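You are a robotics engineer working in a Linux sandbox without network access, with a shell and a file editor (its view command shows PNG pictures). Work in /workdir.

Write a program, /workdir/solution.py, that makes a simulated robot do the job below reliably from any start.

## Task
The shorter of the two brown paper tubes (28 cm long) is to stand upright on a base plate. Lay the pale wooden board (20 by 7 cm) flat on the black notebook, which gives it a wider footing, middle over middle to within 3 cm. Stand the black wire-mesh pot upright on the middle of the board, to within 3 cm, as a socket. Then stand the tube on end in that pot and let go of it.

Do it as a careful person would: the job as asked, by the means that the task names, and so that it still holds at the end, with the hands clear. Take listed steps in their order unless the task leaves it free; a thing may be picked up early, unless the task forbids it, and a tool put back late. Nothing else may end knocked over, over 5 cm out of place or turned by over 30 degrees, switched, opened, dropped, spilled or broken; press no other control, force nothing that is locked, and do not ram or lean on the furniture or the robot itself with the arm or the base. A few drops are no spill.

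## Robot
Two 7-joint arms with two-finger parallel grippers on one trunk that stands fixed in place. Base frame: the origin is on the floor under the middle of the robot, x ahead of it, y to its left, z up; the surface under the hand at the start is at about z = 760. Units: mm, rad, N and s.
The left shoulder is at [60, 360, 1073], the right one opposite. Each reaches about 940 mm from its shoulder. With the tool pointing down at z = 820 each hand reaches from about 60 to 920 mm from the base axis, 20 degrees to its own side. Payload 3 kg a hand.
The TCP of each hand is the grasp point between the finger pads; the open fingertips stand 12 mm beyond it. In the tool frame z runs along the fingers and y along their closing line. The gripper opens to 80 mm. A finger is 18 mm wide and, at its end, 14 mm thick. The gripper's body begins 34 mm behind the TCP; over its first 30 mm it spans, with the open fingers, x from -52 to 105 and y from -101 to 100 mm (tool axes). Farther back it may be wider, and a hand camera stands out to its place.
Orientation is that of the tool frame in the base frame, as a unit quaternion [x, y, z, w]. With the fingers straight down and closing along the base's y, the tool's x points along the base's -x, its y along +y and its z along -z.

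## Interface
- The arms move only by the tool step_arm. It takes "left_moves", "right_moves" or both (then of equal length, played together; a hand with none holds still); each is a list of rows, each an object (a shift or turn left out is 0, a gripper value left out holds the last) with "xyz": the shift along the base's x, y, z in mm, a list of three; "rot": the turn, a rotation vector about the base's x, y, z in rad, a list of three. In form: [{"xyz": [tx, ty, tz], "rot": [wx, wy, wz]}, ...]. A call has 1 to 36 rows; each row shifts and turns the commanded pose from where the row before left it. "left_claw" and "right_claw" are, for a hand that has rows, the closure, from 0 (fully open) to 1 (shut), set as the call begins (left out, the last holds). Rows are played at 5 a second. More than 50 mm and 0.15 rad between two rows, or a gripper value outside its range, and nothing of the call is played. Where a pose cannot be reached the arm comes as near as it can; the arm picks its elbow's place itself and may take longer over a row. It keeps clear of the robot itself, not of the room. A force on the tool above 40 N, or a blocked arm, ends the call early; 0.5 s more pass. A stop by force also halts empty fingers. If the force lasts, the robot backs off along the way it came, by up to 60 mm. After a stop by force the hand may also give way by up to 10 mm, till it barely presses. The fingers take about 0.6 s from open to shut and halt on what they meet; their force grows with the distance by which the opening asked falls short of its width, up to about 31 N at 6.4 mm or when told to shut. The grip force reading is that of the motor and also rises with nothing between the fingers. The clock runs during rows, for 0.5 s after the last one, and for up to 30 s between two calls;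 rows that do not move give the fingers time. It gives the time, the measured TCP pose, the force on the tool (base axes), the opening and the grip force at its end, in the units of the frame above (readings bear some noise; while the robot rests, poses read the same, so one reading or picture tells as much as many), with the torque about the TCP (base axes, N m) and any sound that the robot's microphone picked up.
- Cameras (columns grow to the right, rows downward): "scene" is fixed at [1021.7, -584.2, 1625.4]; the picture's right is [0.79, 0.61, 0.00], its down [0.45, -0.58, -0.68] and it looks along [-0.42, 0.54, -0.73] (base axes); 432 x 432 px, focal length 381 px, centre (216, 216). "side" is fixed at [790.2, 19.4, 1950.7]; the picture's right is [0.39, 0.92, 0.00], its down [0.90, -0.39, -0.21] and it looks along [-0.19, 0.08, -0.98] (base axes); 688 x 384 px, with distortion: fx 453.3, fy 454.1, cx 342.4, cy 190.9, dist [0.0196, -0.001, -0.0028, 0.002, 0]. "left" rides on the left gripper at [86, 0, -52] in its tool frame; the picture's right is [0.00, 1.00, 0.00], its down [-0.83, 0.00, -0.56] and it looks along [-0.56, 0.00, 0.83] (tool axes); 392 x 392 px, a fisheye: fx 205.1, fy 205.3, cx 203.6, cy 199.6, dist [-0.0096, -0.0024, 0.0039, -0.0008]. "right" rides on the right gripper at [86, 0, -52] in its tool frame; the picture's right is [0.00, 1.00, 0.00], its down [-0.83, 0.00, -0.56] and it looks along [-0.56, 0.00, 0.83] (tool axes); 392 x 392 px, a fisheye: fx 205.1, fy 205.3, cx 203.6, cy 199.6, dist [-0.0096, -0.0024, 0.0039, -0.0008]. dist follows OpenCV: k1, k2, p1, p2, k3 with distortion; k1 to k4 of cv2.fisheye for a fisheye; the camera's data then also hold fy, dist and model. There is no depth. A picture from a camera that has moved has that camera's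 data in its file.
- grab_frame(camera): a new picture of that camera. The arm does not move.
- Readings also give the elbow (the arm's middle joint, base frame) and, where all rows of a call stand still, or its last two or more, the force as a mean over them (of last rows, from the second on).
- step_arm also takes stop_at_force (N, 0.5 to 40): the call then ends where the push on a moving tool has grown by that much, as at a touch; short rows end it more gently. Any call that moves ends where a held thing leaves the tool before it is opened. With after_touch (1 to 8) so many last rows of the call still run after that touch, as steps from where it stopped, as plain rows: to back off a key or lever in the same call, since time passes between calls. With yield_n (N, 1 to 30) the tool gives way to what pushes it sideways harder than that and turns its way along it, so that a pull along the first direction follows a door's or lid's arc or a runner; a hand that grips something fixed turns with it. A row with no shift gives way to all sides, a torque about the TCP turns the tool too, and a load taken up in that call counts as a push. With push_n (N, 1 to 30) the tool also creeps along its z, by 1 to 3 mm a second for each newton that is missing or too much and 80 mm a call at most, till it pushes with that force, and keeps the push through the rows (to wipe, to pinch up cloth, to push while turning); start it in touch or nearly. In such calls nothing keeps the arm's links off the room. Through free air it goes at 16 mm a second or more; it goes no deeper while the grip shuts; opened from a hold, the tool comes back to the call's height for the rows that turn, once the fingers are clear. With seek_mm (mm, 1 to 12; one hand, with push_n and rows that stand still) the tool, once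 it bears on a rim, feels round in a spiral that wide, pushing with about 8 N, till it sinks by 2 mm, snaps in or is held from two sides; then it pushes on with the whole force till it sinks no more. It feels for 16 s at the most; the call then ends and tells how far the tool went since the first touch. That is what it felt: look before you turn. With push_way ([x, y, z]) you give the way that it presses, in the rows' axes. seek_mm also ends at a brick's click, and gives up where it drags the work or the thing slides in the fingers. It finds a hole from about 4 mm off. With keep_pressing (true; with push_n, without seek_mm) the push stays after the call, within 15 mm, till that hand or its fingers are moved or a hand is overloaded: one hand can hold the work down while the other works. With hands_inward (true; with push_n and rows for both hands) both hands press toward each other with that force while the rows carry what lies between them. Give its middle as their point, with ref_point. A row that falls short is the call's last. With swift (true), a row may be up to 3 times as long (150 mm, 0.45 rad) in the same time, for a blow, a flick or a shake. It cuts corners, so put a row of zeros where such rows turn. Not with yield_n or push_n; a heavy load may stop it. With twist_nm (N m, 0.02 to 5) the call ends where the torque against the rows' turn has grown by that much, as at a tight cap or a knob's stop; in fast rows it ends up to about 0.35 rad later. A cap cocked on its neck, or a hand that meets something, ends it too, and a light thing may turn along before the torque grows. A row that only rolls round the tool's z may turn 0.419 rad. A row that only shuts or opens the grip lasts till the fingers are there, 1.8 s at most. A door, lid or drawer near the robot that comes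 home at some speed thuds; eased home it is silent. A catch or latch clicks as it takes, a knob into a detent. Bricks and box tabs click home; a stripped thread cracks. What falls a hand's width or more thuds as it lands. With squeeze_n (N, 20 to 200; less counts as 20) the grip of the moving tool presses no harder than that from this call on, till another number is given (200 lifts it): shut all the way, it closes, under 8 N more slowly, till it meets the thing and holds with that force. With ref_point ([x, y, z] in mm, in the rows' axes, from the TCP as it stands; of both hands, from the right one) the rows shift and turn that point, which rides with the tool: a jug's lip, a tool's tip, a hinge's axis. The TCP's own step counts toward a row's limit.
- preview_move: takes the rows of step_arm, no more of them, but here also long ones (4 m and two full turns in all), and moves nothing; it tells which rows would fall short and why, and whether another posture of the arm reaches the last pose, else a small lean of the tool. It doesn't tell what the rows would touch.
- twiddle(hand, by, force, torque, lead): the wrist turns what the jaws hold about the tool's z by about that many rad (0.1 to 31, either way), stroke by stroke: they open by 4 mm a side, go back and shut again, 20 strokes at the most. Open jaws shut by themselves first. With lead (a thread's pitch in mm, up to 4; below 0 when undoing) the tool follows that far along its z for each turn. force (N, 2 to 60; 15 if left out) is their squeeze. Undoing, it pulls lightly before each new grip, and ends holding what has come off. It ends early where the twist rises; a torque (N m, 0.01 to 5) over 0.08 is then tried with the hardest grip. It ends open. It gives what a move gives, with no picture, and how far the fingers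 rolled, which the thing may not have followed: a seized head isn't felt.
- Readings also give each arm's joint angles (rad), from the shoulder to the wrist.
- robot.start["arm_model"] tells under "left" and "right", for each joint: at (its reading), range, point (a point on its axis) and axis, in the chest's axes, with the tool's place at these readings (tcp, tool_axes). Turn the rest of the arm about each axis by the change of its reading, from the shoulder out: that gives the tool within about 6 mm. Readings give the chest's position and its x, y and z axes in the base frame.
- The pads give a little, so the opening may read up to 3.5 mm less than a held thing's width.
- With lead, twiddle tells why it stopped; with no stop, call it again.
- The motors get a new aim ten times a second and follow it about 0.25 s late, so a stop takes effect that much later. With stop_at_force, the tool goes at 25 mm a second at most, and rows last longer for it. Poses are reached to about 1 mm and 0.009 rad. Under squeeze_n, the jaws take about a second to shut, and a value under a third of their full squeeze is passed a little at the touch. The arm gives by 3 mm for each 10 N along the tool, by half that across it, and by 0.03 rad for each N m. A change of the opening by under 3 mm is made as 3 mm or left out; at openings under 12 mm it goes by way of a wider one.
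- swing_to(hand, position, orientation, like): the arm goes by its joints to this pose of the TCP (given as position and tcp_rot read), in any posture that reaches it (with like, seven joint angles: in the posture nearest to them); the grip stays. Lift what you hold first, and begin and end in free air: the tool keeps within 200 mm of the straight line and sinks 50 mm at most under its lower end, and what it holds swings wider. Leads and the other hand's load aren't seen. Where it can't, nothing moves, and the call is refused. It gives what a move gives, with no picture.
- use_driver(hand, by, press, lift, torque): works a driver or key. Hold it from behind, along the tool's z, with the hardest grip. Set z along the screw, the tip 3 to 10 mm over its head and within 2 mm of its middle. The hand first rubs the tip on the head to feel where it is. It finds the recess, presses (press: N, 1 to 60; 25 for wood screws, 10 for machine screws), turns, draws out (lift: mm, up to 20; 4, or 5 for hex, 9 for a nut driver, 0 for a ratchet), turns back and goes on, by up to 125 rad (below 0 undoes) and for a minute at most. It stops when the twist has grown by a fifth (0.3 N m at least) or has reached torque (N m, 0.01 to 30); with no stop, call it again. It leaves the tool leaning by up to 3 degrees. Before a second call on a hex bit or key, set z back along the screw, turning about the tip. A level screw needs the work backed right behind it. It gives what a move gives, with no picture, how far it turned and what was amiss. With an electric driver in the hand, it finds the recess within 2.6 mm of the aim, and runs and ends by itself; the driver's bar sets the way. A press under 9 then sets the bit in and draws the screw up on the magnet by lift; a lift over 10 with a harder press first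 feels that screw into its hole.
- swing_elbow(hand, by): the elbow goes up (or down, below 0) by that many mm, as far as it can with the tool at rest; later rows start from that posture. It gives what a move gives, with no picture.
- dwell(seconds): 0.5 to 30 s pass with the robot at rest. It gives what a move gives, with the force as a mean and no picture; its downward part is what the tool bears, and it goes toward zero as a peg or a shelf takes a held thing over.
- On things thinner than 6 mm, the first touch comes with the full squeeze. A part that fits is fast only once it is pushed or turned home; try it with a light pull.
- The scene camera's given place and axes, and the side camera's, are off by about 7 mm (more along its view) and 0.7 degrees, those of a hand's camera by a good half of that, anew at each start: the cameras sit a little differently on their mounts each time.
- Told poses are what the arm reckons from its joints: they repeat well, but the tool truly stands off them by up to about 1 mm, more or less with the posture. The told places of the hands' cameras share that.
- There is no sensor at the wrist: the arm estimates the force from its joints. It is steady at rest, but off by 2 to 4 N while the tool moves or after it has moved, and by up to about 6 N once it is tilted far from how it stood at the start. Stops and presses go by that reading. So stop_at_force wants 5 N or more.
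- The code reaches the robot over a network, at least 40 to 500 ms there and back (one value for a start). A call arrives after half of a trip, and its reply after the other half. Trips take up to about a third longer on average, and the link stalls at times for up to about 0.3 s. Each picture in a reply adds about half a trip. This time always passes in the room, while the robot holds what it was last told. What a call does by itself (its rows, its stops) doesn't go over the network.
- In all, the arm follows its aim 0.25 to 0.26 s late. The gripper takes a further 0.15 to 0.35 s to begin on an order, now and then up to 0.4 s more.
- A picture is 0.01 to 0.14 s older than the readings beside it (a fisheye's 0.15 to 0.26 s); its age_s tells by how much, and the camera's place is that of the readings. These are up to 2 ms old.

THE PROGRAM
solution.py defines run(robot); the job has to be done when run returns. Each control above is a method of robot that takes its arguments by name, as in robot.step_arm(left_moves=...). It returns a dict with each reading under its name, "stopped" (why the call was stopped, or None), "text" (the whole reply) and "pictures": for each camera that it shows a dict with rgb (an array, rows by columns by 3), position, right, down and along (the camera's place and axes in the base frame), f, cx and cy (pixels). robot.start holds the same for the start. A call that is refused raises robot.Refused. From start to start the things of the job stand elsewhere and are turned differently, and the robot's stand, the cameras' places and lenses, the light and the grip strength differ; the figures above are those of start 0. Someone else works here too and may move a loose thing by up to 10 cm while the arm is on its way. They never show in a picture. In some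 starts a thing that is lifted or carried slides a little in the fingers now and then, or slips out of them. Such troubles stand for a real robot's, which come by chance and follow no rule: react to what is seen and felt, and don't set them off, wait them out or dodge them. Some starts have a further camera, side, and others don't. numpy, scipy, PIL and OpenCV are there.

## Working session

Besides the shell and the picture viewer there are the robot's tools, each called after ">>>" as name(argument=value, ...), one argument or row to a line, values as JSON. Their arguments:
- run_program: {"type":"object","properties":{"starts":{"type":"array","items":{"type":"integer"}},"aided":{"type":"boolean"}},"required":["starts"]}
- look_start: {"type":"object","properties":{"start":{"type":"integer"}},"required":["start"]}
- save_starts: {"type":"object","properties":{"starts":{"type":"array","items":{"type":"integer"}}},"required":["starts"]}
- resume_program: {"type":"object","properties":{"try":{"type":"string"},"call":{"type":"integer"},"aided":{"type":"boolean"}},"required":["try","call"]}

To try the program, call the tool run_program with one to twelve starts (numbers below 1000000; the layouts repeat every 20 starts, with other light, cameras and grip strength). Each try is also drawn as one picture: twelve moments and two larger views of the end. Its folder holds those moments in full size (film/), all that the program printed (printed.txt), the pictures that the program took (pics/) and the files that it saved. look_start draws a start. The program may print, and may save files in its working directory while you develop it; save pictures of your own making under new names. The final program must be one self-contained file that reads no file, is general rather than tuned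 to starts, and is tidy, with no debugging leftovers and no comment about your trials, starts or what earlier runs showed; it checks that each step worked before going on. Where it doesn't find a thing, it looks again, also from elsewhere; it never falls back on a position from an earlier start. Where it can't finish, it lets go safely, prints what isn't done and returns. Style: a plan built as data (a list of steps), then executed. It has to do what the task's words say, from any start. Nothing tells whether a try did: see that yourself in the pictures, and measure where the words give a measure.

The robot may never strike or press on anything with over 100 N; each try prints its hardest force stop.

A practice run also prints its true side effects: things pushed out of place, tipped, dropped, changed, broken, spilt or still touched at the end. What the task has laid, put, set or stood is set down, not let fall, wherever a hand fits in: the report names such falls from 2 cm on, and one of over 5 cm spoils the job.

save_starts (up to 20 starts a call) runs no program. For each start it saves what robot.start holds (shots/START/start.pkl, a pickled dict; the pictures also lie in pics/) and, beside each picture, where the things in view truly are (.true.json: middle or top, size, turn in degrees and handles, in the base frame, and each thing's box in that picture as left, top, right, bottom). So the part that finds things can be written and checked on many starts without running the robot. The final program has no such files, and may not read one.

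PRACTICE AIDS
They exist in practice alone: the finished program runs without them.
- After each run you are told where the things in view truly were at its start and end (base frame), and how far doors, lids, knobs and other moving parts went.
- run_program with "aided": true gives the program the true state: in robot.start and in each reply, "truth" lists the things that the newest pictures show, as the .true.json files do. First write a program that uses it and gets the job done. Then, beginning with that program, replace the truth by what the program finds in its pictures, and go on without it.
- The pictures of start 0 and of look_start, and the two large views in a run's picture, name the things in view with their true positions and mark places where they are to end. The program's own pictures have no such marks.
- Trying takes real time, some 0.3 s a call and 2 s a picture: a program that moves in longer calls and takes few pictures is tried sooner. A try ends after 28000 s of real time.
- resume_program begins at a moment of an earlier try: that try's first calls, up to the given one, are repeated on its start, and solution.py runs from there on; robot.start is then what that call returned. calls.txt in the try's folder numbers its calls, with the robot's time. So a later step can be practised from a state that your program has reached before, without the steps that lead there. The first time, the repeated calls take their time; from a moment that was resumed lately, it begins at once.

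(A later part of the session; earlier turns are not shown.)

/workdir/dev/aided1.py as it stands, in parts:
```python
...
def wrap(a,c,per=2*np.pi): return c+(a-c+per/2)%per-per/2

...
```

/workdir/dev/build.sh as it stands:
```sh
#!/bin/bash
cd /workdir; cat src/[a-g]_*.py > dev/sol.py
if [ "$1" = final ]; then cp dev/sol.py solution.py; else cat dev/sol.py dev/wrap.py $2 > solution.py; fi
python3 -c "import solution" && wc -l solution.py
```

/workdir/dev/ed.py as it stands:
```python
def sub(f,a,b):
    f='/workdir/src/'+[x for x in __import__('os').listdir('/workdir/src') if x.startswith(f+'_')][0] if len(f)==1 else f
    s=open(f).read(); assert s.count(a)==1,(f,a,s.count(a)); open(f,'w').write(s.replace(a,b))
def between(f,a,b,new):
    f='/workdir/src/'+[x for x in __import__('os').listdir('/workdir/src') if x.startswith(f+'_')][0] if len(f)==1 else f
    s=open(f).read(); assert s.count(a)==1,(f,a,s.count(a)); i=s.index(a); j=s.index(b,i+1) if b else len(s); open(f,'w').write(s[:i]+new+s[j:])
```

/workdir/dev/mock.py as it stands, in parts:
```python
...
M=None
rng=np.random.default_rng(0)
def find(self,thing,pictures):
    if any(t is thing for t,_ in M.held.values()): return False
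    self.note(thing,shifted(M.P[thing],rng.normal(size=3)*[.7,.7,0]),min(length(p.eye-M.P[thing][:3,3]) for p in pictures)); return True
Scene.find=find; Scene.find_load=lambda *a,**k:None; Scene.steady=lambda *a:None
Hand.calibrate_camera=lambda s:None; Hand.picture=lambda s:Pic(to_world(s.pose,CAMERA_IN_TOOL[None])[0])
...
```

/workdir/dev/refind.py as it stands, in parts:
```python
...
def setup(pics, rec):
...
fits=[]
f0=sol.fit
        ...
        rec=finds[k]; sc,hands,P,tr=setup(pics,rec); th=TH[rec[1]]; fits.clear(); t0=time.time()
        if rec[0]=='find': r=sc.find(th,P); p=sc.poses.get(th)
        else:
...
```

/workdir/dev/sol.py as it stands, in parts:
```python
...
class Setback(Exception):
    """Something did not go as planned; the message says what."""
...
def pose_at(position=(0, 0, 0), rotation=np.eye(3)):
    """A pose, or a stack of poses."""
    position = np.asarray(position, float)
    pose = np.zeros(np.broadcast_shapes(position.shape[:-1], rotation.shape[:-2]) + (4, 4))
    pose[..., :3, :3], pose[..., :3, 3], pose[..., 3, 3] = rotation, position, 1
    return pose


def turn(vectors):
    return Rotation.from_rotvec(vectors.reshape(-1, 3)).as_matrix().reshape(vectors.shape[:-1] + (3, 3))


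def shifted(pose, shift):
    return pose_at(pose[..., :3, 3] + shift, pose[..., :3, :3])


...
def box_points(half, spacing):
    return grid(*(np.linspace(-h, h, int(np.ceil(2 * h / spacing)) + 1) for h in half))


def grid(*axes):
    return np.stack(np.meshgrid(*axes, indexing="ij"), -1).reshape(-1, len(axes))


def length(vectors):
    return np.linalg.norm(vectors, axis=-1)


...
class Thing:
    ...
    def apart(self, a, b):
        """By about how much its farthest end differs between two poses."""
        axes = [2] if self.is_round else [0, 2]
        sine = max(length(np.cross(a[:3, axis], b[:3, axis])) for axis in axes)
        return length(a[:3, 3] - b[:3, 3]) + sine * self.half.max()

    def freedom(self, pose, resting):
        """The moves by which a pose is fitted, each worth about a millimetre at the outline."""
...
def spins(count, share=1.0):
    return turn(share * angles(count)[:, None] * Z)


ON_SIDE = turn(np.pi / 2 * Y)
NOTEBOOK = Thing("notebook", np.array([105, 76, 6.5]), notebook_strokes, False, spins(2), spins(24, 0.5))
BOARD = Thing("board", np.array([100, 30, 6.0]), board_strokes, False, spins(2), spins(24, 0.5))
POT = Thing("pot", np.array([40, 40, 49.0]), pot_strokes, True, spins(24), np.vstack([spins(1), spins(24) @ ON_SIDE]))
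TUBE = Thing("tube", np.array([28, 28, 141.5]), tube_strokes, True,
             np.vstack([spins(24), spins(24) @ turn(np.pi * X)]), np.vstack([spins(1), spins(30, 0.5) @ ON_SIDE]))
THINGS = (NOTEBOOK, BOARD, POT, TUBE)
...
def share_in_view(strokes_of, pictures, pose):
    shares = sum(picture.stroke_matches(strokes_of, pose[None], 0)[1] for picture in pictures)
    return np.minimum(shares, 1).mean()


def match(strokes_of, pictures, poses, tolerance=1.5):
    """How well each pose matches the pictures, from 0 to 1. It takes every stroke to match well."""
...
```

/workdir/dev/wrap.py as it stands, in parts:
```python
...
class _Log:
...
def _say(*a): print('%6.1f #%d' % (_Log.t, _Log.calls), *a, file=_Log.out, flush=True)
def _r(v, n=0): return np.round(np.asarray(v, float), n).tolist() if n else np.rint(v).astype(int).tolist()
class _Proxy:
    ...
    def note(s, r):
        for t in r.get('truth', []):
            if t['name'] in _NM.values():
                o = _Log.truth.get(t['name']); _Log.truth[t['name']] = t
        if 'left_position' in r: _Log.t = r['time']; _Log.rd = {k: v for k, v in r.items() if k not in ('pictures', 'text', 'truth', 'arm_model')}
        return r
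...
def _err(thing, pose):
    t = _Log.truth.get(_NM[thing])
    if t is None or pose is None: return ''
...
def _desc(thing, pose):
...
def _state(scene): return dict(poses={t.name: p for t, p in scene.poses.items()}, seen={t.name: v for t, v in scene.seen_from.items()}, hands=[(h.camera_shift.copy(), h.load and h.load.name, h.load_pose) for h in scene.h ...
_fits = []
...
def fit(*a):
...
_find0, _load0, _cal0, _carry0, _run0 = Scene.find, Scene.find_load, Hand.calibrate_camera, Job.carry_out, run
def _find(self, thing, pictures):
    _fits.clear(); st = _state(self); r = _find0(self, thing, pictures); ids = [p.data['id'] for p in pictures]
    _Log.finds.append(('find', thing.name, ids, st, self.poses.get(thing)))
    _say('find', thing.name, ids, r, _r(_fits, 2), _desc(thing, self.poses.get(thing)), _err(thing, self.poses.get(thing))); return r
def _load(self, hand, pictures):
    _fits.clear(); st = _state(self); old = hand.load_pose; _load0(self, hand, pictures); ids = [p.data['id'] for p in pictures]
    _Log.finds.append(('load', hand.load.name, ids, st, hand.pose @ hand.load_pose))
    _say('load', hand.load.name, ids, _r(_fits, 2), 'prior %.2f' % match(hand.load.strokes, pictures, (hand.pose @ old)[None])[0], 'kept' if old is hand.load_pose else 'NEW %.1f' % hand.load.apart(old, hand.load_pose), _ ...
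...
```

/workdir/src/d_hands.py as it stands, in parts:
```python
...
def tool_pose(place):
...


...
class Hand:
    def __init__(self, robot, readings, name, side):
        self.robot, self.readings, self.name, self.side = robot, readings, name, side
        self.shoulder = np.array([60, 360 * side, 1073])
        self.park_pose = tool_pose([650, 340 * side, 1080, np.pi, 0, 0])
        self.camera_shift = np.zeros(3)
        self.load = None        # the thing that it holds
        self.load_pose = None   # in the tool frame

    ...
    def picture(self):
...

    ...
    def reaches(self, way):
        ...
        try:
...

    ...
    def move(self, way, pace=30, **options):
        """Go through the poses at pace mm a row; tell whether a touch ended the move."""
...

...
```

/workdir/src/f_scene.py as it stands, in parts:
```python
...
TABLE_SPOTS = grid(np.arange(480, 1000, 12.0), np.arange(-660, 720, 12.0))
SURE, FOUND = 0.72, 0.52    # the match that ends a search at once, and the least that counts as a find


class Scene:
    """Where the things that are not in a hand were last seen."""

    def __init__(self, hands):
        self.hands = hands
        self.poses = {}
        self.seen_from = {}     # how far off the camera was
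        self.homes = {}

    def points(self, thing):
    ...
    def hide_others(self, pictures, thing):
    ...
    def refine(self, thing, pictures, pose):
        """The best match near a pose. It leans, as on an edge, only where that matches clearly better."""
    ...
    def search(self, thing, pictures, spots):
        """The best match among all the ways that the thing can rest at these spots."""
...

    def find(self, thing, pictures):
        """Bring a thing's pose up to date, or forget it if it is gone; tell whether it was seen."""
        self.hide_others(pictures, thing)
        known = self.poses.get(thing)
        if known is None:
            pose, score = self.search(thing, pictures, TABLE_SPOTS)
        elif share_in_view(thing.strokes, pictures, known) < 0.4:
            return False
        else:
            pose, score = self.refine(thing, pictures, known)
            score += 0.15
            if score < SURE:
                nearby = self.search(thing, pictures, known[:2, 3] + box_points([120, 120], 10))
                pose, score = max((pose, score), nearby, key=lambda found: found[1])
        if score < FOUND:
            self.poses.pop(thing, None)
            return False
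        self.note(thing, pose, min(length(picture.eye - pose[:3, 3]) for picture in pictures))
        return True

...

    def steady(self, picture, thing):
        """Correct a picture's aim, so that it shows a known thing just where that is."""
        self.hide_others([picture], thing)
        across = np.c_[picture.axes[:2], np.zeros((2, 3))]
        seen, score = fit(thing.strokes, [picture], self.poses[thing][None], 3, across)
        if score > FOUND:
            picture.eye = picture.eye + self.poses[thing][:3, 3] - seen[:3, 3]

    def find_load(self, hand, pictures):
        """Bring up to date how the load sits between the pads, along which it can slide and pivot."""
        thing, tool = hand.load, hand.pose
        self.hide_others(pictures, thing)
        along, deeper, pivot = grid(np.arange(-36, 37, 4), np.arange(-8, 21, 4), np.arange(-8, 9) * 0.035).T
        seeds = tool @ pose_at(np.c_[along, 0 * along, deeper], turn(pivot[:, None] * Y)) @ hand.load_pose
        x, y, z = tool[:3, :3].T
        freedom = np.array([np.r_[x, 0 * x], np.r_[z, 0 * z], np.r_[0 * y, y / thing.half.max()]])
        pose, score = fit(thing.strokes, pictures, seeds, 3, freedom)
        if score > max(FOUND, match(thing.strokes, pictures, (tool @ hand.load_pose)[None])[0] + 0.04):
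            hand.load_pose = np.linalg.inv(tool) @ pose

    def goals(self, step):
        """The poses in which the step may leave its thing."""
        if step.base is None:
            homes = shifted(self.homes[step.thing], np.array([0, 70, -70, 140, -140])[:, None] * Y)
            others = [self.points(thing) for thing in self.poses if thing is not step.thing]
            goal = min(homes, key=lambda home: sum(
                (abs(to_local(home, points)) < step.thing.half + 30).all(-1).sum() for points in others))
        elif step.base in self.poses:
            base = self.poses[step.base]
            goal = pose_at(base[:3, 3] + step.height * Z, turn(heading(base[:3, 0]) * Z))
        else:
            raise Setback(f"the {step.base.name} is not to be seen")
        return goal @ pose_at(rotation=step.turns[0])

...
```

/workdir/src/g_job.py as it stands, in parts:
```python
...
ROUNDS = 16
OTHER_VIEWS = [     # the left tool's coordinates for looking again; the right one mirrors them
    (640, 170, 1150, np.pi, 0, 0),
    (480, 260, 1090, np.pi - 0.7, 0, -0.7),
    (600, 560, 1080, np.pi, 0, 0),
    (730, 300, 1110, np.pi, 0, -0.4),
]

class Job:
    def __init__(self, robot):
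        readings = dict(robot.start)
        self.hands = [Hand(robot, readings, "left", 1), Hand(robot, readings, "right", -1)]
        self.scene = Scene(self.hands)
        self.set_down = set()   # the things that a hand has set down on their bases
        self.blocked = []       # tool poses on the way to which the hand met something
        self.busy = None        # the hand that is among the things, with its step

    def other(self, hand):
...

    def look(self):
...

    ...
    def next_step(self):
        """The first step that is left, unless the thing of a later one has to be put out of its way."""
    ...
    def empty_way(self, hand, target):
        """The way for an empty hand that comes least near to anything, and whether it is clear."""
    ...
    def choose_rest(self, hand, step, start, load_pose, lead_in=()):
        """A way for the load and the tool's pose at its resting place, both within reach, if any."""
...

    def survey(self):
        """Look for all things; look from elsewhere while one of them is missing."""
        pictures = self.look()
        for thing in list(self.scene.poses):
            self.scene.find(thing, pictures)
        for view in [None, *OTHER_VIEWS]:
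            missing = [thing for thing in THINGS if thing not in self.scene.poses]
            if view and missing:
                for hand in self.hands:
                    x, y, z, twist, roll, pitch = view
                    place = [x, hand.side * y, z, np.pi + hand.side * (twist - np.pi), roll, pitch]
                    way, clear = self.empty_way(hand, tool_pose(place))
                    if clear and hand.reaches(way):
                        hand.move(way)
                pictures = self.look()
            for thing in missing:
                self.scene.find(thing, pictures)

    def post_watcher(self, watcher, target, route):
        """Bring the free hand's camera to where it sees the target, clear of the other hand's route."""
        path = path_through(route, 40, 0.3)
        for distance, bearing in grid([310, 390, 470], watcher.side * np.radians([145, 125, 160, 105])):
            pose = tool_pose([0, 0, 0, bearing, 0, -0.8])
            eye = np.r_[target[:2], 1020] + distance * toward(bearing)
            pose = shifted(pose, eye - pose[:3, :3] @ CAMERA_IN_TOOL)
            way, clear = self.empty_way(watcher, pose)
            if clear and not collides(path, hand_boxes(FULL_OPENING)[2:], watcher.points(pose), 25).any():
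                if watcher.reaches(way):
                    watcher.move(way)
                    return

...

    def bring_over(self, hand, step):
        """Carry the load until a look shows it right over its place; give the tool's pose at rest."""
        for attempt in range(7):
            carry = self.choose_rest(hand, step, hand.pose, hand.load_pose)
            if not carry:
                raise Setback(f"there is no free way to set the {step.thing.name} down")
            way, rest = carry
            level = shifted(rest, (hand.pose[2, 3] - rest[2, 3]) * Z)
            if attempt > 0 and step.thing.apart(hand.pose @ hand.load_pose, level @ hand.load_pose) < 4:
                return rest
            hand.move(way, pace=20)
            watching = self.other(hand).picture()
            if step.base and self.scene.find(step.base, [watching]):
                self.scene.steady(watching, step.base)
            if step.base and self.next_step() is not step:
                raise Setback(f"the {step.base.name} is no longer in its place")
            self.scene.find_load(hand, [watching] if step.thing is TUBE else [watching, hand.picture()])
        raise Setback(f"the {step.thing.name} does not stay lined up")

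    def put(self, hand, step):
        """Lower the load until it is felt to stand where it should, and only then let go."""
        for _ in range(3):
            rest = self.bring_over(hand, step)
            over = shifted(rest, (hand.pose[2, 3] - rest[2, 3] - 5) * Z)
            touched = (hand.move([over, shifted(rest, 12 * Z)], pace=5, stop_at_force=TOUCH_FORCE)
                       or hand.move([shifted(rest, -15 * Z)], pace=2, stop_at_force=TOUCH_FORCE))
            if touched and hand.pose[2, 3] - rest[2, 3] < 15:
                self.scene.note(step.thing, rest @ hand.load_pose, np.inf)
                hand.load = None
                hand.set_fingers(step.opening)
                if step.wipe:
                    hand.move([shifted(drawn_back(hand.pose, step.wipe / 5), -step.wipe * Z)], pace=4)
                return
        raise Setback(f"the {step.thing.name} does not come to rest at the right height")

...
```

```bash
cd /workdir && awk '/STEP stand the tube/{f=1} f' runs/019_start39/res.txt | cut -c1-190 | head -90
```

```text
 105.7 #62 STEP stand the tube on end in the pot
 112.6 #66   mv r 14 [464, -108, 1044] [215, 0, -46] op80.0/0 F [1, 1, 0] 
 115.2 #67   mv l 10 [719, 234, 932] [180, 0, 0] op80.0/0 F [-2, 1, 0] 
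 116.2 #68   mv l 2 [718, 234, 932] [180, 0, 0] op80.0/0 F [-1, 2, 0] 
 116.2 #69 find tube [22] True [0.81, 0.83] [740, 237, 788] yaw 0 lean 90.0 err [0.1, -2.7, 0.0]
 118.3 #70   mv l 6 [719, 237, 846] [180, 0, 0] op80.0/0 F [1, 0, -1] 
 118.3 #71 find tube [23] True [0.61, 0.69] [742, 238, 788] yaw -1 lean 90.0 err [2.3, -1.9, 0.0]
 119.6 #72   mv l 2 [720, 238, 847] [180, 0, 0] op80.0/0 F [1, -1, -1] 
 119.6 #73 find tube [24] True [0.63, 0.7] [742, 238, 788] yaw -1 lean 90.0 err [1.8, -1.5, 0.0]
 123.3 #74   mv l 14 [719, 239, 792] [179, 0, 0] op80.0/0 F [1, 1, -1] 
 125.9 #75   mv l 5 [719, 239, 792] [179, 0, 0] op45.9/17 F [1, 1, 0] 
 133.7 #77   mv l 36 [637, 37, 1082] [258, 0, 90] op45.4/17 F [2, 1, 1]  pot[638, -65, 825]y89t14 roll[633, 23, 962]y76t95
 134.7 #78   mv l 2 [639, 18, 1082] [259, 0, 90] op45.4/18 F [0, 0, 0]  pot[628, -84, 820]y94t22 roll[635, 5, 962]y76t95
 134.7 #79 find pot [25] False [0.05, 0.12, 0.48, 0.48, 0.53] None 
 134.7 #79 SETBACK the pot is no longer in its place
 143.3 #81   mv l 34 [716, 236, 864] [181, 0, 0] op45.4/18 F [1, 0, 0]  pot[625, -88, 818]y95t17 roll[837, 239, 851]y-179t5
 143.3 #82 load tube [26] [0.35] prior 0.28 kept [738, 236, 860] yaw 1 lean 90.0 err [-98.5, -2.6, 9.3]
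 147.3 #84   mv l 15 [718, 236, 804] [180, 0, 0] op45.6/18 F [0, 2, -1]  roll[839, 238, 795]y-179t3
 149.6 #85   mv l 15 [718, 235, 791] [181, 0, 0] op45.4/18 F [0, 2, -1] stopped in row 9 (left hand): TOUCH roll[839, 238, 788]y-179t0
 151.5 #86   mv l 5 [718, 235, 792] [181, 0, 0] op79.5/0 F [0, 2, -1] 
 152.5 #87   mv l 2 [718, 235, 787] [181, 0, 0] op79.5/0 F [0, 1, 0] 
 155.0 #88   mv l 10 [718, 235, 908] [181, 0, 0] op79.5/0 F [0, 0, 1] 
 157.8 #89   mv l 11 [650, 340, 1079] [180, 0, 0] op79.5/0 F [0, 1, 0] 
 161.2 #90   mv r 14 [650, -341, 1079] [180, 0, 0] op80.0/0 F [2, 0, 0] 
 161.2 #92 find notebook [27, 28] True [0.71, 0.73] [639, 12, 766] yaw 154 lean 0.0 err [-0.1, -1.0, 0.5]
 161.2 #92 find board [27, 28] True [0.8, 0.85] [639, 13, 779] yaw 154 lean 0.0 err [-0.2, 0.4, 0.0]
 161.2 #92 find tube [27, 28] True [0.29, 0.31, 0.71, 0.71, 0.72] [838, 232, 788] yaw 1 lean 90.0 err [-0.6, -5.3, 0.0]
 161.2 #92 find pot [27, 28] False [0.4, 0.4, 0.47] None 
 171.0 #94   mv l 10 [641, 171, 1150] [180, 0, 0] op79.5/0 F [0, 2, -1] 
 173.7 #96   mv r 10 [640, -170, 1150] [180, 0, 0] op80.0/0 F [1, 0, 0] 
 173.7 #98 find pot [29, 30] False [0.38, 0.37, 0.38] None 
 182.7 #100   mv l 13 [480, 260, 1090] [140, 0, -40] op79.5/0 F [0, 0, -2] 
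 185.9 #102   mv r 13 [480, -260, 1090] [220, 0, -40] op80.0/0 F [2, 0, 0] 
 185.9 #104 find pot [31, 32] False [0.42, 0.41, 0.65] None 
 195.3 #106   mv l 14 [600, 560, 1080] [180, 0, 0] op79.5/0 F [0, 2, 0] 
 198.7 #108   mv r 14 [600, -560, 1081] [180, 0, 0] op80.0/0 F [0, 0, -1] 
 198.7 #110 find pot [33, 34] False [0.38, 0.38, 0.39] None 
 207.2 #112   mv l 13 [730, 300, 1110] [180, 0, -22] op79.5/0 F [-2, 3, -2] 
 210.5 #114   mv r 13 [730, -300, 1111] [180, 0, -23] op80.0/0 F [2, 0, -2] 
 210.5 #116 find pot [35, 36] False [0.48, 0.48, 0.52] None 
 210.5 #116 STEP stand the pot upright on the middle of the board
 210.5 #116 SETBACK the pot is not to be seen
 218.4 #117   mv l 7 [650, 340, 1080] [180, 0, 0] op79.5/0 F [-1, 2, 0] 
 220.4 #118   mv r 7 [650, -340, 1080] [180, 0, 0] op80.0/0 F [2, 1, -1] 
 220.4 #120 find notebook [37, 38] True [0.75, 0.74] [639, 12, 766] yaw 154 lean 0.0 err [-0.1, -1.0, 0.5]
 220.4 #120 find board [37, 38] True [0.79, 0.85] [639, 13, 779] yaw 154 lean 0.0 err [-0.2, 0.4, 0.0]
 220.4 #120 find tube [37, 38] True [0.68, 0.71] [839, 232, 788] yaw 1 lean 90.0 err [0.4, -5.3, 0.0]
 220.4 #120 find pot [37, 38] False [0.39, 0.39, 0.49] None 
 229.2 #122   mv l 10 [640, 171, 1150] [180, 0, 0] op79.5/0 F [0, 1, 1] 
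 231.8 #124   mv r 10 [640, -170, 1148] [180, 0, 0] op80.0/0 F [2, 0, -1] 
 231.8 #126 find pot [39, 40] False [0.38, 0.38, 0.38] None 
 240.9 #128   mv l 13 [480, 260, 1090] [140, 0, -40] op79.5/0 F [-1, 1, -2] 
 244.2 #130   mv r 13 [480, -260, 1090] [220, 0, -40] op80.0/0 F [2, 1, -1] 
 244.2 #132 find pot [41, 42] True [0.4, 0.39, 0.68] [623, -89, 819] yaw -118 lean 17.5 err [-1.9, -1.1, 1.4]
 244.2 #132 STEP stand the pot upright on the middle of the board
 252.8 #136   mv l 8 [400, 182, 1045] [145, 0, -46] op79.5/0 F [0, 1, -2] 
 255.9 #137   mv r 10 [565, -117, 986] [241, -1, -17] op37.9/0 F [0, 0, 0] 
 256.9 #138   mv r 2 [565, -118, 986] [241, 0, -17] op37.9/0 F [0, -2, 1] 
 256.9 #139 find pot [43] True [0.69, 0.71] [623, -90, 819] yaw -118 lean 17.5 err [-1.6, -1.5, 1.4]
 259.2 #140   mv r 6 [576, -95, 906] [240, 0, -18] op37.9/0 F [1, -1, -1] 
 259.2 #141 find pot [44] True [0.71, 0.74] [623, -90, 819] yaw -117 lean 17.5 err [-1.8, -2.2, 1.4]
 263.1 #142   mv r 14 [584, -82, 853] [242, 0, -18] op37.9/0 F [1, -1, 1] 
 265.7 #143   mv r 5 [584, -82, 854] [242, 0, -17] op5.1/30 F [1, 0, 1]  pot[622, -89, 818]y93t17
 269.6 #145   mv r 16 [605, 31, 915] [244, 0, 0] op5.1/31 F [0, 0, -1]  pot[638, 15, 878]y93t0
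 269.6 #146 find board [45] True [0.63, 0.66] [639, 13, 779] yaw 154 lean 0.0 err [-0.2, 0.4, 0.0]
 269.6 #147 load pot [45, 46] [0.85] prior 0.69 NEW 2.1 [639, 14, 879] yaw 62 lean 0.3 err [1.5, -0.7, 0.9]
 273.1 #149   mv r 9 [604, 30, 883] [244, 0, 0] op5.1/31 F [3, 0, -1]  pot[637, 14, 846]y93t0
 275.6 #150   mv r 15 [604, 30, 871] [244, 0, -1] op5.1/31 F [2, 0, 0] stopped in row 10 (right hand): TOUCH pot[638, 14, 834]y93t0
 277.6 #151   mv r 5 [604, 30, 871] [244, 0, -1] op38.1/0 F [2, 1, 0] 
 279.9 #152   mv r 9 [603, 28, 991] [244, 0, -1] op38.1/0 F [2, 1, -2] 
 279.9 #154 find pot [47, 48] True [0.74, 0.74] [637, 14, 834] yaw 38 lean 0.0 err [-0.4, -0.4, 0.0]
 285.3 #155   mv r 16 [650, -340, 1080] [180, -1, 0] op80.0/0 F [1, 2, 0] 
 288.7 #156   mv l 14 [650, 340, 1080] [180, 0, 0] op79.5/0 F [0, 1, -2] 
 288.7 #158 find notebook [49, 50] True [0.73, 0.84] [639, 12, 766] yaw 154 lean 0.0 err [-0.1, -1.0, 0.5]
 288.7 #158 find board [49, 50] True [0.82, 0.87] [639, 13, 779] yaw 154 lean 0.0 err [-0.2, 0.4, 0.0]
 288.7 #158 find tube [49, 50] True [0.71, 0.73] [839, 232, 788] yaw 1 lean 90.0 err [-0.3, -5.4, 0.0]
 288.7 #158 find pot [49, 50] True [0.47, 0.63, 0.47, 0.47, 0.62] [637, 14, 834] yaw 38 lean 0.0 err [-0.4, -0.4, 0.0]
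 288.7 #158 STEP stand the tube on end in the pot
 295.4 #162   mv r 14 [462, -108, 1045] [215, 0, -46] op80.0/0 F [2, 1, -1] 
 298.2 #163   mv l 11 [793, 230, 931] [181, 0, 0] op79.5/0 F [-1, 2, 0] 
 299.1 #164   mv l 2 [794, 231, 933] [181, 0, 0] op79.5/0 F [-1, 3, 0] 
 299.1 #165 find tube [51] True [0.82, 0.84] [839, 236, 788] yaw 1 lean 90.0 err [0.4, -0.8, 0.0]
 301.3 #166   mv l 6 [794, 236, 847] [181, 0, 0] op79.5/0 F [-1, 2, -1] 
 301.3 #167 find tube [52] True [0.8, 0.84] [839, 236, 788] yaw 0 lean 90.0 err [-0.1, -0.8, 0.0]
 305.0 #168   mv l 13 [794, 237, 791] [180, 0, 0] op79.5/0 F [-1, 0, 0] 
 307.6 #169   mv l 5 [795, 236, 792] [180, 0, 0] op46.0/16 F [-1, 1, 0] 
 315.4 #171   mv l 36 [636, 17, 1105] [259, 0, 90] op45.6/17 F [1, 2, 0]  roll[634, 10, 1058]y72t93
 316.1 #172   mv l 1 [637, 18, 1105] [259, 0, 90] op45.6/18 F [1, 1, 0] 
 316.1 #173 find pot [53] True [0.78, 0.79] [637, 14, 834] yaw 38 lean 0.0 err [-0.4, -0.4, 0.0]
 316.1 #173 load tube [53] [0.72] prior 0.36 NEW 19.0 [634, 6, 1050] yaw -103 lean 2.5 err [0.2, -4.1, -7.8]
```

```bash
cd /workdir && awk '/STEP stand the pot/{f=1} f' runs/019_start50/res.txt | cut -c1-170 | grep -E "load|find pot|find board|pot\[" ; awk '/STEP stand the pot/{f=1} f' runs/018_start2/res.txt | cut -c1-170 | grep -E "load|pot\["
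```

```text
  74.7 #43 find pot [14] True [0.81, 0.81] [711, 348, 809] yaw 0 lean 0.0 err [-2.0, -0.3, 0.0]
  77.0 #45 find pot [15] True [0.85, 0.86] [712, 347, 809] yaw 0 lean 0.0 err [-0.7, -0.7, 0.0]
  88.5 #49   mv l 25 [658, 15, 917] [163, 0, 0] op4.5/21 F [-2, 1, -1]  pot[647, -20, 876]y-160t2
  88.5 #50 find board [16] True [0.7, 0.7] [639, -25, 779] yaw 13 lean 0.0 err [-9.8, -5.4, 0.0]
  88.5 #51 load pot [16, 17] [0.8] prior 0.35 NEW 5.8 [647, -21, 877] yaw -31 lean 1.8 err [0.3, -2.3, 0.8]
  91.3 #53   mv l 5 [649, 12, 920] [163, 0, -2] op4.5/21 F [-2, 1, 0]  pot[639, -23, 880]y-160t0
  91.3 #54 find board [18] True [0.71, 0.72] [639, -26, 779] yaw 13 lean 0.0 err [-9.8, -5.8, 0.0]
  91.3 #55 load pot [18, 19] [0.82] prior 0.82 kept [639, -25, 881] yaw 71 lean 0.1 err [0.2, -2.0, 0.8]
  94.7 #57   mv l 9 [650, 11, 885] [163, 0, -2] op4.5/21 F [0, 1, -1]  pot[640, -25, 845]y-160t1
  97.2 #58   mv l 15 [650, 11, 874] [163, 0, -1] op4.5/21 F [1, -1, 0] stopped in row 9 (left hand): TOUCH pot[640, -24, 834]y-160t0
 101.7 #62 find pot [20, 21] True [0.66, 0.65] [637, -25, 834] yaw -8 lean 0.0 err [-1.7, -0.5, 0.0]
 110.1 #66 find board [22, 23] True [0.86, 0.85] [639, -26, 779] yaw 13 lean 0.0 err [-9.8, -5.8, 0.0]
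 110.1 #66 find pot [22, 23] True [0.63, 0.65] [637, -25, 834] yaw -8 lean 0.0 err [-1.7, -0.5, 0.0]
 136.3 #81 find pot [26] True [0.79, 0.78] [637, -25, 834] yaw -8 lean 0.0 err [-1.7, -0.5, 0.0]
 136.3 #81 load tube [26] [0.61] prior 0.40 NEW 16.9 [639, -25, 1049] yaw 73 lean 2.4 err [0.6, 1.4, -2.9]
 138.8 #84 find pot [27] True [0.75, 0.78] [637, -25, 834] yaw -8 lean 0.0 err [-1.7, -0.5, 0.0]
 138.8 #84 load tube [27] [0.67] prior 0.60 NEW 2.9 [637, -25, 1063] yaw 156 lean 0.2 err [0.1, 1.9, 0.2]
  84.9 #49   mv l 29 [671, -2, 916] [191, 0, 0] op4.5/26 F [0, 0, 0]  pot[678, -39, 881]y-73t0
  84.9 #51 load pot [16, 17] [0.8] prior 0.74 NEW 1.4 [679, -40, 882] yaw 53 lean 0.4 err [0.7, -1.9, 1.1]
  88.5 #53   mv l 10 [670, -3, 880] [191, 0, 0] op4.5/26 F [1, -1, -1]  pot[678, -40, 845]y-73t0
  90.7 #54   mv l 15 [671, -3, 869] [191, 0, 0] op4.5/26 F [1, 0, 2] stopped in row 9 (left hand): TOUCH pot[679, -39, 834]y-73t0
 130.1 #77 load tube [24] [0.65] prior 0.62 kept [679, -42, 1060] yaw 24 lean 0.3 err [-0.1, -0.8, 1.9]
 140.8 #81   mv l 5 [680, -36, 954] [266, 0, 90] op79.8/0 F [-1, 0, 4]  pot[686, -39, 834]y-74t0 roll[692, -37, 931]y132t90
```

```bash
cd /workdir && export OMP_NUM_THREADS=1 OPENBLAS_NUM_THREADS=1 && python3 dev/show.py runs/019_start39 25 27 28 30 32 36 && cat > /tmp/t1.py <<'E'
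import sys; sys.path.insert(0,'/workdir/dev')
from refind import *
pics,finds=pickle.load(open('runs/019_start39/log2.pkl','rb'))
true=[f[4] for f in finds if f[1]=='pot' and f[2]==[44]][0]
for k,rec in enumerate(finds):
    if rec[0]=='find' and rec[1]=='pot' and 25<=rec[2][0]<=42:
        sc,hands,P,tr=setup(pics,rec); sc.hide_others(P,POT)
        p,s=f0(POT.strokes,P,true[None],4,POT.freedom(true,False))
        print(k,rec[2],'share %.2f'%share_in_view(POT.strokes,P,true),'%.2f'%s,np.round(p[:3,3]),np.round(np.degrees(np.arccos(p[2,2]))))
E
python3 /tmp/t1.py
```

```text
27 [25] share 1.00 0.59 [629. -82. 819.] 23.0
32 [27, 28] share 1.00 0.50 [623. -93. 827.] 21.0
33 [29, 30] share 1.00 0.61 [624. -88. 824.] 17.0
34 [31, 32] share 1.00 0.65 [623. -89. 820.] 17.0
35 [33, 34] share 0.11 0.37 [625. -89. 822.] 18.0
36 [35, 36] share 0.00 0.30 [622. -89. 820.] 17.0
40 [37, 38] share 1.00 0.49 [623. -93. 827.] 22.0
41 [39, 40] share 1.00 0.59 [624. -88. 824.] 17.0
42 [41, 42] share 1.00 0.67 [623. -89. 819.] 18.0
```

View /tmp/show.png

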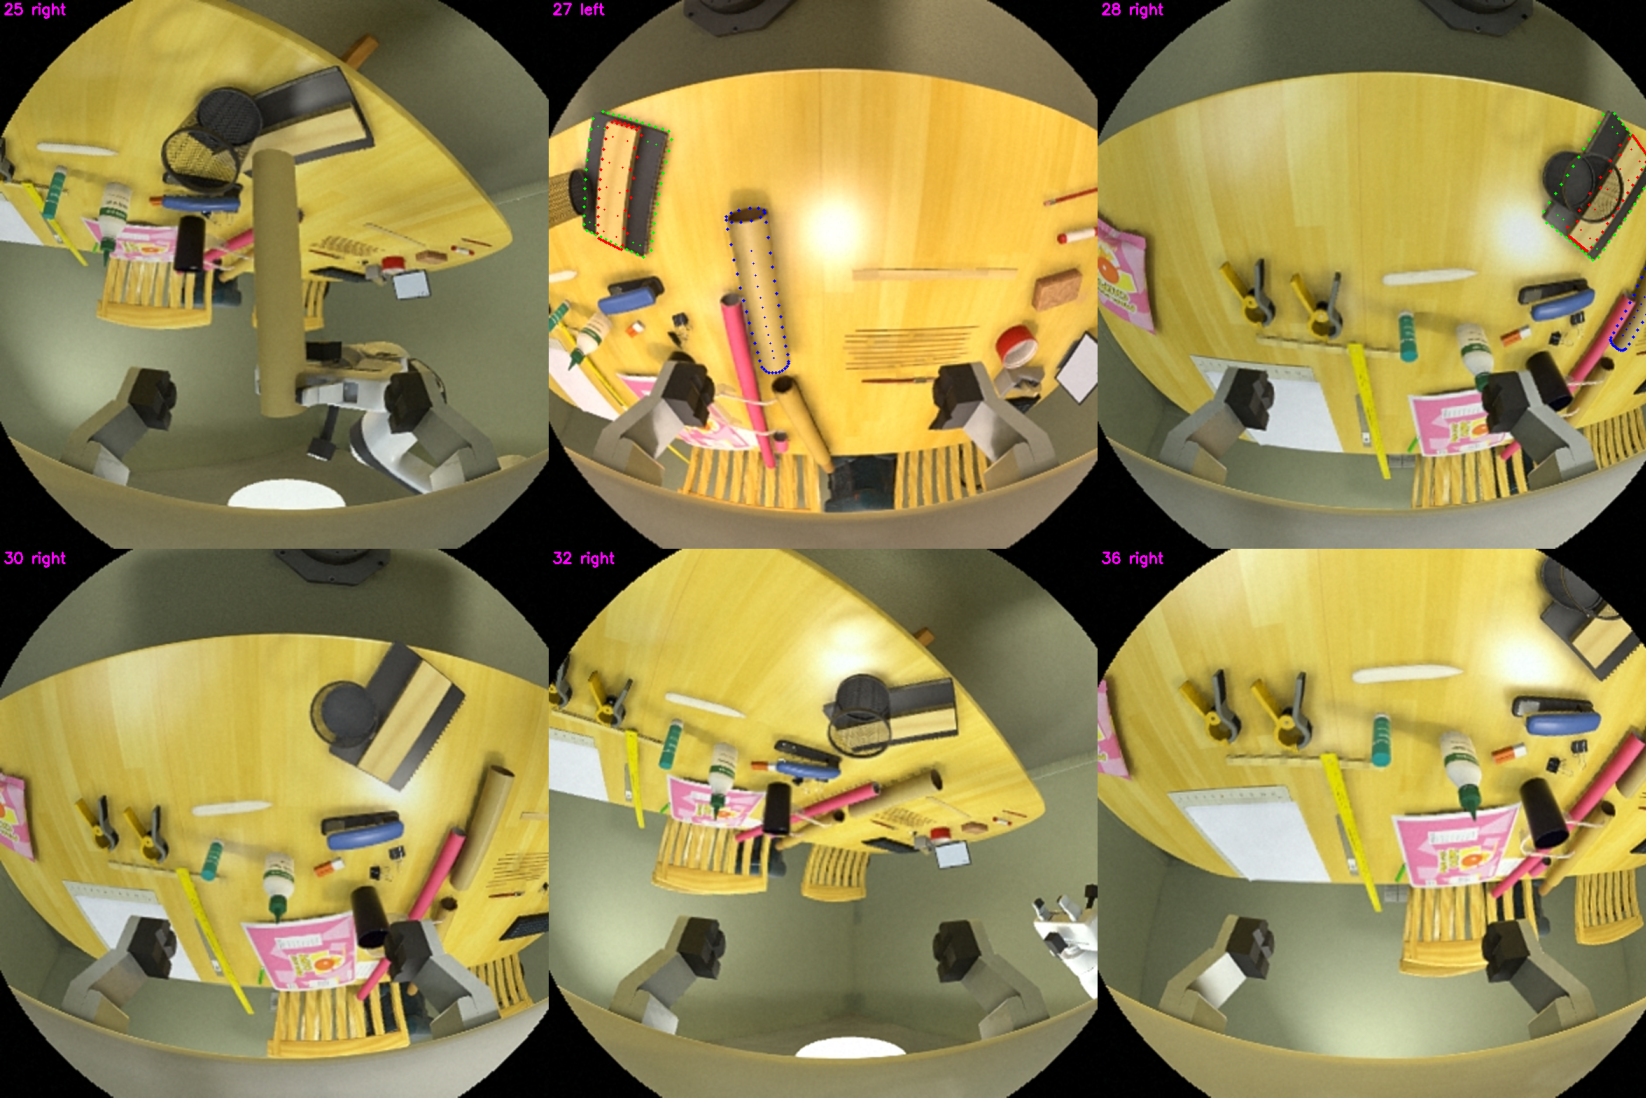

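```bash
cd /workdir && python3 - <<'E'
import re,glob,numpy as np,collections
S=collections.defaultdict(list)
for f in sorted(glob.glob('runs/0[01][0-9]_start*/res.txt')):
    if not re.search(r'runs/0(09|1[0-9])',f): continue
    for l in open(f):
        m=re.search(r'find (\w+) \[2, 3\] (\w+) \[([^\]]*)\]',l)
        if m: S[m[1]].append(eval(m[3])[1])
for k,v in S.items(): print(k,len(v),np.sort(v)[:8],np.median(v))
E
ls dev; ls shots | tr '\n' ' '
```

```text
notebook 26 [0.65 0.7  0.71 0.73 0.73 0.74 0.74 0.75] 0.76
board 26 [0.66 0.7  0.71 0.71 0.72 0.72 0.73 0.74] 0.765
pot 26 [0.68 0.68 0.68 0.68 0.68 0.68 0.68 0.69] 0.725
tube 26 [0.65 0.65 0.66 0.66 0.68 0.69 0.7  0.7 ] 0.715
aided0.py
aided1.py
brief.sh
build.sh
calib.py
cam.py
chroma.py
ed.py
fp.py
harn.py
log.py
mock.py
mounts.pkl
pads.py
pads2.py
potfit.py
prof.py
refind.py
sheet.py
show.py
sight.py
sol.py
summ.py
t1.py
t2.py
t3.py
var.py
wrap.py
x_pic.py
x_stick.py
zoom.py
0 1 10 11 12 13 14 15 16 17 18 19 2 3 4 5 6 7 8 9 
```

```bash
cd /workdir && python3 - <<'E'
import sys; sys.path.insert(0,'dev')
from ed import *
# tilted stances of the pot
sub('b',"""POT = Thing("pot", np.array([40, 40, 49.0]), pot_strokes, True, spins(24), np.vstack([spins(1), spins(24) @ ON_SIDE]))
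""","""POT = Thing("pot", np.array([40, 40, 49.0]), pot_strokes, True,
            spins(24), np.vstack([spins(1), spins(8) @ ON_EDGE, spins(24) @ ON_SIDE]))
""")
sub('b',"ON_SIDE = turn(np.pi / 2 * Y)","ON_EDGE, ON_SIDE = turn(0.27 * Y), turn(np.pi / 2 * Y)")
sub('d',"tool_pose([650, 340 * side, 1080, np.pi, 0, 0])","tool_pose([650, 340 * side, 1080, np.pi, 0.25 * side, 0])")
sub('f',"SURE, FOUND = 0.72, 0.52    # the match that ends a search at once, and the least that counts as a find",
"""FOUND, PLAIN = 0.52, 0.62   # the least match that counts as a find, and the least that needs no second look
STAYS = 0.15                # added to the match of a thing that is seen where it was before""")
between('f',"    def find(self, thing, pictures):","    def steady(",'''    def discover(self, thing, pictures, least):
        """Search the whole table and take what matches better than least; give the better match."""
        self.hide_others(pictures, thing)
        pose, score = self.search(thing, pictures, TABLE_SPOTS)
        if score > least:
            self.poses[thing], self.seen_from[thing] = pose, nearest(pictures, pose)
        return max(score, least)

    def find(self, thing, pictures):
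        """Bring a known thing's pose up to date, or forget it if it is gone; tell whether it was seen."""
        self.hide_others(pictures, thing)
        known = self.poses.get(thing)
        if known is None or share_in_view(thing.strokes, pictures, known) < 0.4:
            return False
        pose, score = self.refine(thing, pictures, known)
        score += STAYS
        if score < PLAIN + 0.1:
            nearby = self.search(thing, pictures, known[:2, 3] + box_points([120, 120], 10))
            pose, score = max((pose, score), nearby, key=lambda found: found[1])
        if score < FOUND:
            del self.poses[thing]
            return False
        distance = nearest(pictures, pose)
        agrees = thing.apart(known, pose) < distance * (0.025 if thing.is_round else 0.04)
        if not agrees or distance < 1.2 * self.seen_from[thing]:
            alike = pose @ pose_at(rotation=thing.alike)
            self.poses[thing] = alike[abs(alike - known)[:, :3, :3].sum((1, 2)).argmin()]
            self.seen_from[thing] = distance
        return True

''')
between('f',"    def find_load(","    def goals(",'''    def find_load(self, hand, pictures):
        """Bring up to date how the load sits between the pads, along which it can slide and pivot."""
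        thing, tool, before = hand.load, hand.pose, hand.load_pose
        self.hide_others(pictures, thing)
        x, y, z = tool[:3, :3].T
        freedom = np.array([np.r_[x, 0 * x], np.r_[z, 0 * z], np.r_[0 * y, y / thing.half.max()]])
        best = match(thing.strokes, pictures, (tool @ before)[None])[0]
        for slide in (24, thing.half.max()):
            along, deeper, pivot = grid(np.arange(-slide, slide, 4), np.arange(-8, 21, 4), np.arange(-8, 9) * 0.035).T
            seeds = tool @ pose_at(rotation=turn(pivot[:, None] * Y)) @ shifted(before, np.c_[along, 0 * along, deeper])
            pose, score = fit(thing.strokes, pictures, seeds, 3, freedom)
            doubt = 0.017 * np.sqrt(thing.apart(tool @ before, pose))
            if score > max(FOUND, best + doubt):
                hand.load_pose, best = np.linalg.inv(tool) @ pose, score - doubt

''')
sub('f',"""class Scene:
""","""def nearest(pictures, pose):
    return min(length(picture.eye - pose[:3, 3]) for picture in pictures)


class Scene:
""")
sub('f',"""        self.homes = {}
""","""        self.homes = {}         # where they were seen first
""")
between('g',"    def survey(self):","    def post_watcher(",'''    def survey(self):
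        """Look for all things; look from elsewhere while one of them is missing or in doubt."""
        pictures = self.look()
        for thing in list(self.scene.poses):
            self.scene.find(thing, pictures)
        sought = {thing: FOUND for thing in THINGS if thing not in self.scene.poses}
        for view in [None, *OTHER_VIEWS]:
            if view and sought:
                pictures = self.look_from(*view)
            sought = {thing: self.scene.discover(thing, pictures, least) for thing, least in sought.items()}
            sought = {thing: score for thing, score in sought.items() if score < PLAIN}
        self.scene.homes = {**self.scene.poses, **self.scene.homes}

    def look_from(self, x, y, z, inward, pitch):
        for hand in self.hands:
            way, clear = self.empty_way(hand, tool_pose([x, hand.side * y, z, np.pi - hand.side * inward, 0, pitch]))
            if clear and hand.reaches(way):
                hand.move(way)
        return self.look()

''')
between('g',"OTHER_VIEWS = [","class Job:",'''OTHER_VIEWS = [     # for looking again: the left tool's x, y, z, inward twist and pitch; the right one mirrors it
    (480, 260, 1090, 0.7, -0.7),
    (640, 170, 1150, 0, 0),
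    (600, 560, 1080, 0, 0),
    (730, 300, 1110, 0, -0.4),
]


''')
between('g',"    def bring_over(","    def put(",'''    def watch_load(self, hand, step):
        """See how the load sits in the fingers, and that its base is still there."""
        watching = self.other(hand).picture()
        if self.scene.find(step.base, [watching]):
            self.scene.steady(watching, step.base)
        self.scene.find_load(hand, [watching] if step.thing is TUBE else [watching, hand.picture()])
        if step.base and self.next_step() is not step:
            raise Setback(f"the {step.base.name} is no longer in its place")

    def bring_over(self, hand, step):
        """Carry the load, with a look short of its place, until it is seen right over it; give the pose at rest."""
        for attempt in range(8):
            carry = self.choose_rest(hand, step, hand.pose, hand.load_pose)
            if not carry:
                raise Setback(f"there is no free way to set the {step.thing.name} down")
            way, rest = carry
            level = shifted(rest, (hand.pose[2, 3] - rest[2, 3]) * Z)
            if attempt > 0 and step.thing.apart(hand.pose @ hand.load_pose, level @ hand.load_pose) < 4:
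                return rest
            hand.move(way if attempt > 0 else way[:-1], pace=20)
            self.watch_load(hand, step)
        raise Setback(f"the {step.thing.name} does not stay lined up")

''')
sub('g',"                self.scene.note(step.thing, rest @ hand.load_pose, np.inf)\n","                self.scene.poses[step.thing], self.scene.seen_from[step.thing] = rest @ hand.load_pose, np.inf\n")
sub('f','''        self.hide_others(pictures, thing)
        known = self.poses.get(thing)
        if known is None or share_in_view(thing.strokes, pictures, known) < 0.4:
            return False
''','''        known = self.poses.get(thing)
        self.hide_others(pictures, thing)
        if known is None or share_in_view(thing.strokes, pictures, known) < 0.4:
            return False
''')
# dev tools
sub('dev/wrap.py',"def _load(self, hand, pictures):","""_disc0 = Scene.discover
def _disc(self, thing, pictures, least):
    _fits.clear(); st = _state(self); r = _disc0(self, thing, pictures, least); ids = [p.data['id'] for p in pictures]
    _Log.finds.append(('disc', thing.name, ids, st, self.poses.get(thing)))
    _say('disc', thing.name, ids, '%.2f' % r, _r(_fits, 2), _desc(thing, self.poses.get(thing)), _err(thing, self.poses.get(thing))); return r
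Scene.discover = _disc
def _load(self, hand, pictures):""")
sub('dev/wrap.py',"""def _find(self, thing, pictures):
""","""def _find(self, thing, pictures):
    if thing is None: return False
""")
sub('dev/mock.py',"""    self.note(thing,shifted(M.P[thing],rng.normal(size=3)*[.7,.7,0]),min(length(p.eye-M.P[thing][:3,3]) for p in pictures)); return True
""","""    if thing is None: return False
    pose=shifted(M.P[thing],rng.normal(size=3)*[.7,.7,0]); known=self.poses.get(thing)
    if known is not None:
        alike=pose@pose_at(rotation=thing.alike); pose=alike[abs(alike-known)[:,:3,:3].sum((1,2)).argmin()]
    self.poses[thing]=pose; self.seen_from[thing]=300; return True
Scene.discover=lambda s,t,p,l: find(s,t,p) and 0.9
""")
sub('dev/refind.py',"        if rec[0]=='find': r=sc.find(th,P); p=sc.poses.get(th)","        if rec[0]!='load': r=sc.find(th,P) if th in sc.poses and rec[0]=='find' else sc.discover(th,P,FOUND); p=sc.poses.get(th)")
E
dev/build.sh dev; export OMP_NUM_THREADS=1 OPENBLAS_NUM_THREADS=1; python3 dev/refind.py runs/019_start39 27 28 32 33 34 35 36 40 41 42; timeout 300 python3 dev/mock.py 0 120
```

```text
1053 solution.py
27 find pot [25] False [0.05 0.12 0.47 0.47 0.5 ] None 1.2s
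28 load tube [26] None [0.35 0.49] (array([738., 236., 860.]), array([-98.5,  -2.6,   9.3])) 0.2s
32 find pot [27, 28] 0.52 [0.48 0.48 0.51] None 7.3s
33 find pot [29, 30] 0.52 [0.46 0.46 0.61] None 6.9s
34 find pot [31, 32] 0.6190232 [0.63 0.62 0.65] (array([624., -89., 818.]), array([-0.8, -1.1, -0.1])) 6.3s
35 find pot [33, 34] 0.52 [0.42 0.42 0.44] None 6.2s
36 find pot [35, 36] 0.52 [0.48 0.48 0.52] None 6.5s
40 find pot [37, 38] 0.52 [0.49 0.49 0.5 ] None 6.4s
41 find pot [39, 40] 0.52 [0.49 0.49 0.59] None 6.3s
42 find pot [41, 42] 0.6408102 [0.63 0.64 0.67] (array([625., -89., 818.]), array([-0.5, -0.8, -0.1])) 6.2s
0 of 120 with setbacks; mean rows 510.325 cpu 0.5333333333333333
```

```bash
cd /workdir && export OMP_NUM_THREADS=1 OPENBLAS_NUM_THREADS=1 && cat > /tmp/t1.py <<'E'
import sys; sys.path.insert(0,'/workdir/dev')
from refind import *
pics,finds=pickle.load(open('runs/019_start39/log2.pkl','rb'))
for k in (27,28):
  for rep in range(2):
    sc,hands,P,tr=setup(pics,finds[k]); h=hands[0]; fits.clear()
    sc.poses.pop(POT,None); sc.find_load(h,P); print(k,np.round(fits,2),np.round((h.pose@h.load_pose)[:3,3]),pics[finds[k][2][0]][2]['short kraft paper roll']['centre'])
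# all logged load fits with the new code
import glob
for d in sorted(glob.glob('runs/01[289]_*')):
    try: pics,finds=pickle.load(open(d+'/log2.pkl','rb'))
    except Exception: continue
    out=[]
    for rec in finds:
        if rec[0]=='load':
            sc,hands,P,tr=setup(pics,rec); h=[h for h in hands if h.load][0]; fits.clear(); sc.find_load(h,P)
            e=(h.pose@h.load_pose)[:3,3]-tr['centre']; e0=rec[4][:3,3]-tr['centre']
            out.append('%s %.0f/%.0f(%.0f/%.0f)'%(rec[1][0],length(e[:2]),e[2],length(e0[:2]),e0[2]))
    print(d[5:],*out)
E
timeout 500 python3 /tmp/t1.py
```

```text
27 [0.43 0.76] [636.   5. 963.] [635.0, 5.0, 962.0]
27 [0.43 0.77] [636.   5. 963.] [635.0, 5.0, 962.0]
28 [0.35 0.49] [738. 236. 860.] [837.0, 239.0, 851.0]
28 [0.35 0.49] [738. 236. 860.] [837.0, 239.0, 851.0]
012_start10 p 2/2(2/2) p 2/2(2/2) t 1/1(3/-0) t 3/-1(3/-1)
012_start11 b 1/0(0/3) b 1/-1(0/2) p 2/1(2/1) p 2/1(2/2) t 3/-3(3/-3) t 3/-2(3/-2)
012_start12 b 1/-1(1/-1) b 1/0(1/0) p 0/1(0/1) t 2/2(5/-0) t 1/3(4/-0) t 2/9(2/9) t 3/3(3/2) t 2/-8(2/-8)
012_start7 b 2/0(2/0) b 1/0(0/2) p 2/0(2/0) t 3/0(1/2)
018_start0 b 0/1(0/1) b 0/1(0/1) p 1/1(1/1) t 1/1(1/0) t 2/-1(4/-1)
018_start1 b 1/-0(1/-0) b 2/-0(2/-0) p 2/1(2/1) t 3/2(2/-0) t 5/2(2/1)
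018_start2 b 1/0(1/0) b 0/0(0/0) p 2/1(2/1) t 1/2(1/2)
018_start3 b 0/3(0/3) b 5/1(11/1) b 11/1(11/1) p 2/3(2/3) t 1/-6(6/-7) t 1/2(6/1)
018_start4 b 1/0(1/2) b 1/1(1/1) p 2/1(2/1) t 2/1(2/-1)
018_start5 b 1/1(0/1) p 1/1(1/0) t 2/-0(1/-0)
019_start26 b 1/-1(0/-1) b 1/-1(1/-1) p 2/-0(2/-0) t 2/-1(3/-11) t 2/-1(3/0)
019_start33 b 1/1(1/1) p 1/2(1/2) t 1/2(2/0)
019_start34 b 0/1(1/2) b 0/1(0/2) p 1/1(1/0) t 3/3(2/1) t 2/1(2/1)
019_start35 b 0/1(0/1) p 1/-0(1/-0) t 3/0(1/-11) t 3/3(1/1)
019_start36 b 0/0(0/-0) p 2/-0(2/0) t 3/2(1/1) t 3/2(1/1)
019_start37 b 0/-2(0/-2) p 1/1(1/1) t 1/-3(4/-4) t 1/-2(5/-4) t 1/-2(8/-2) t 1/-1(8/-2)
019_start39 b 1/0(1/0) b 1/-0(1/-0) p 3/-0(3/-0) t 99/9(99/9) p 2/1(2/1) t 1/-8(4/-8) t 1/0(3/-1)
019_start50 b 1/1(1/1) b 0/-0(0/-0) p 2/1(2/1) p 2/1(2/1) t 1/-8(2/-3) t 1/0(2/0)
```

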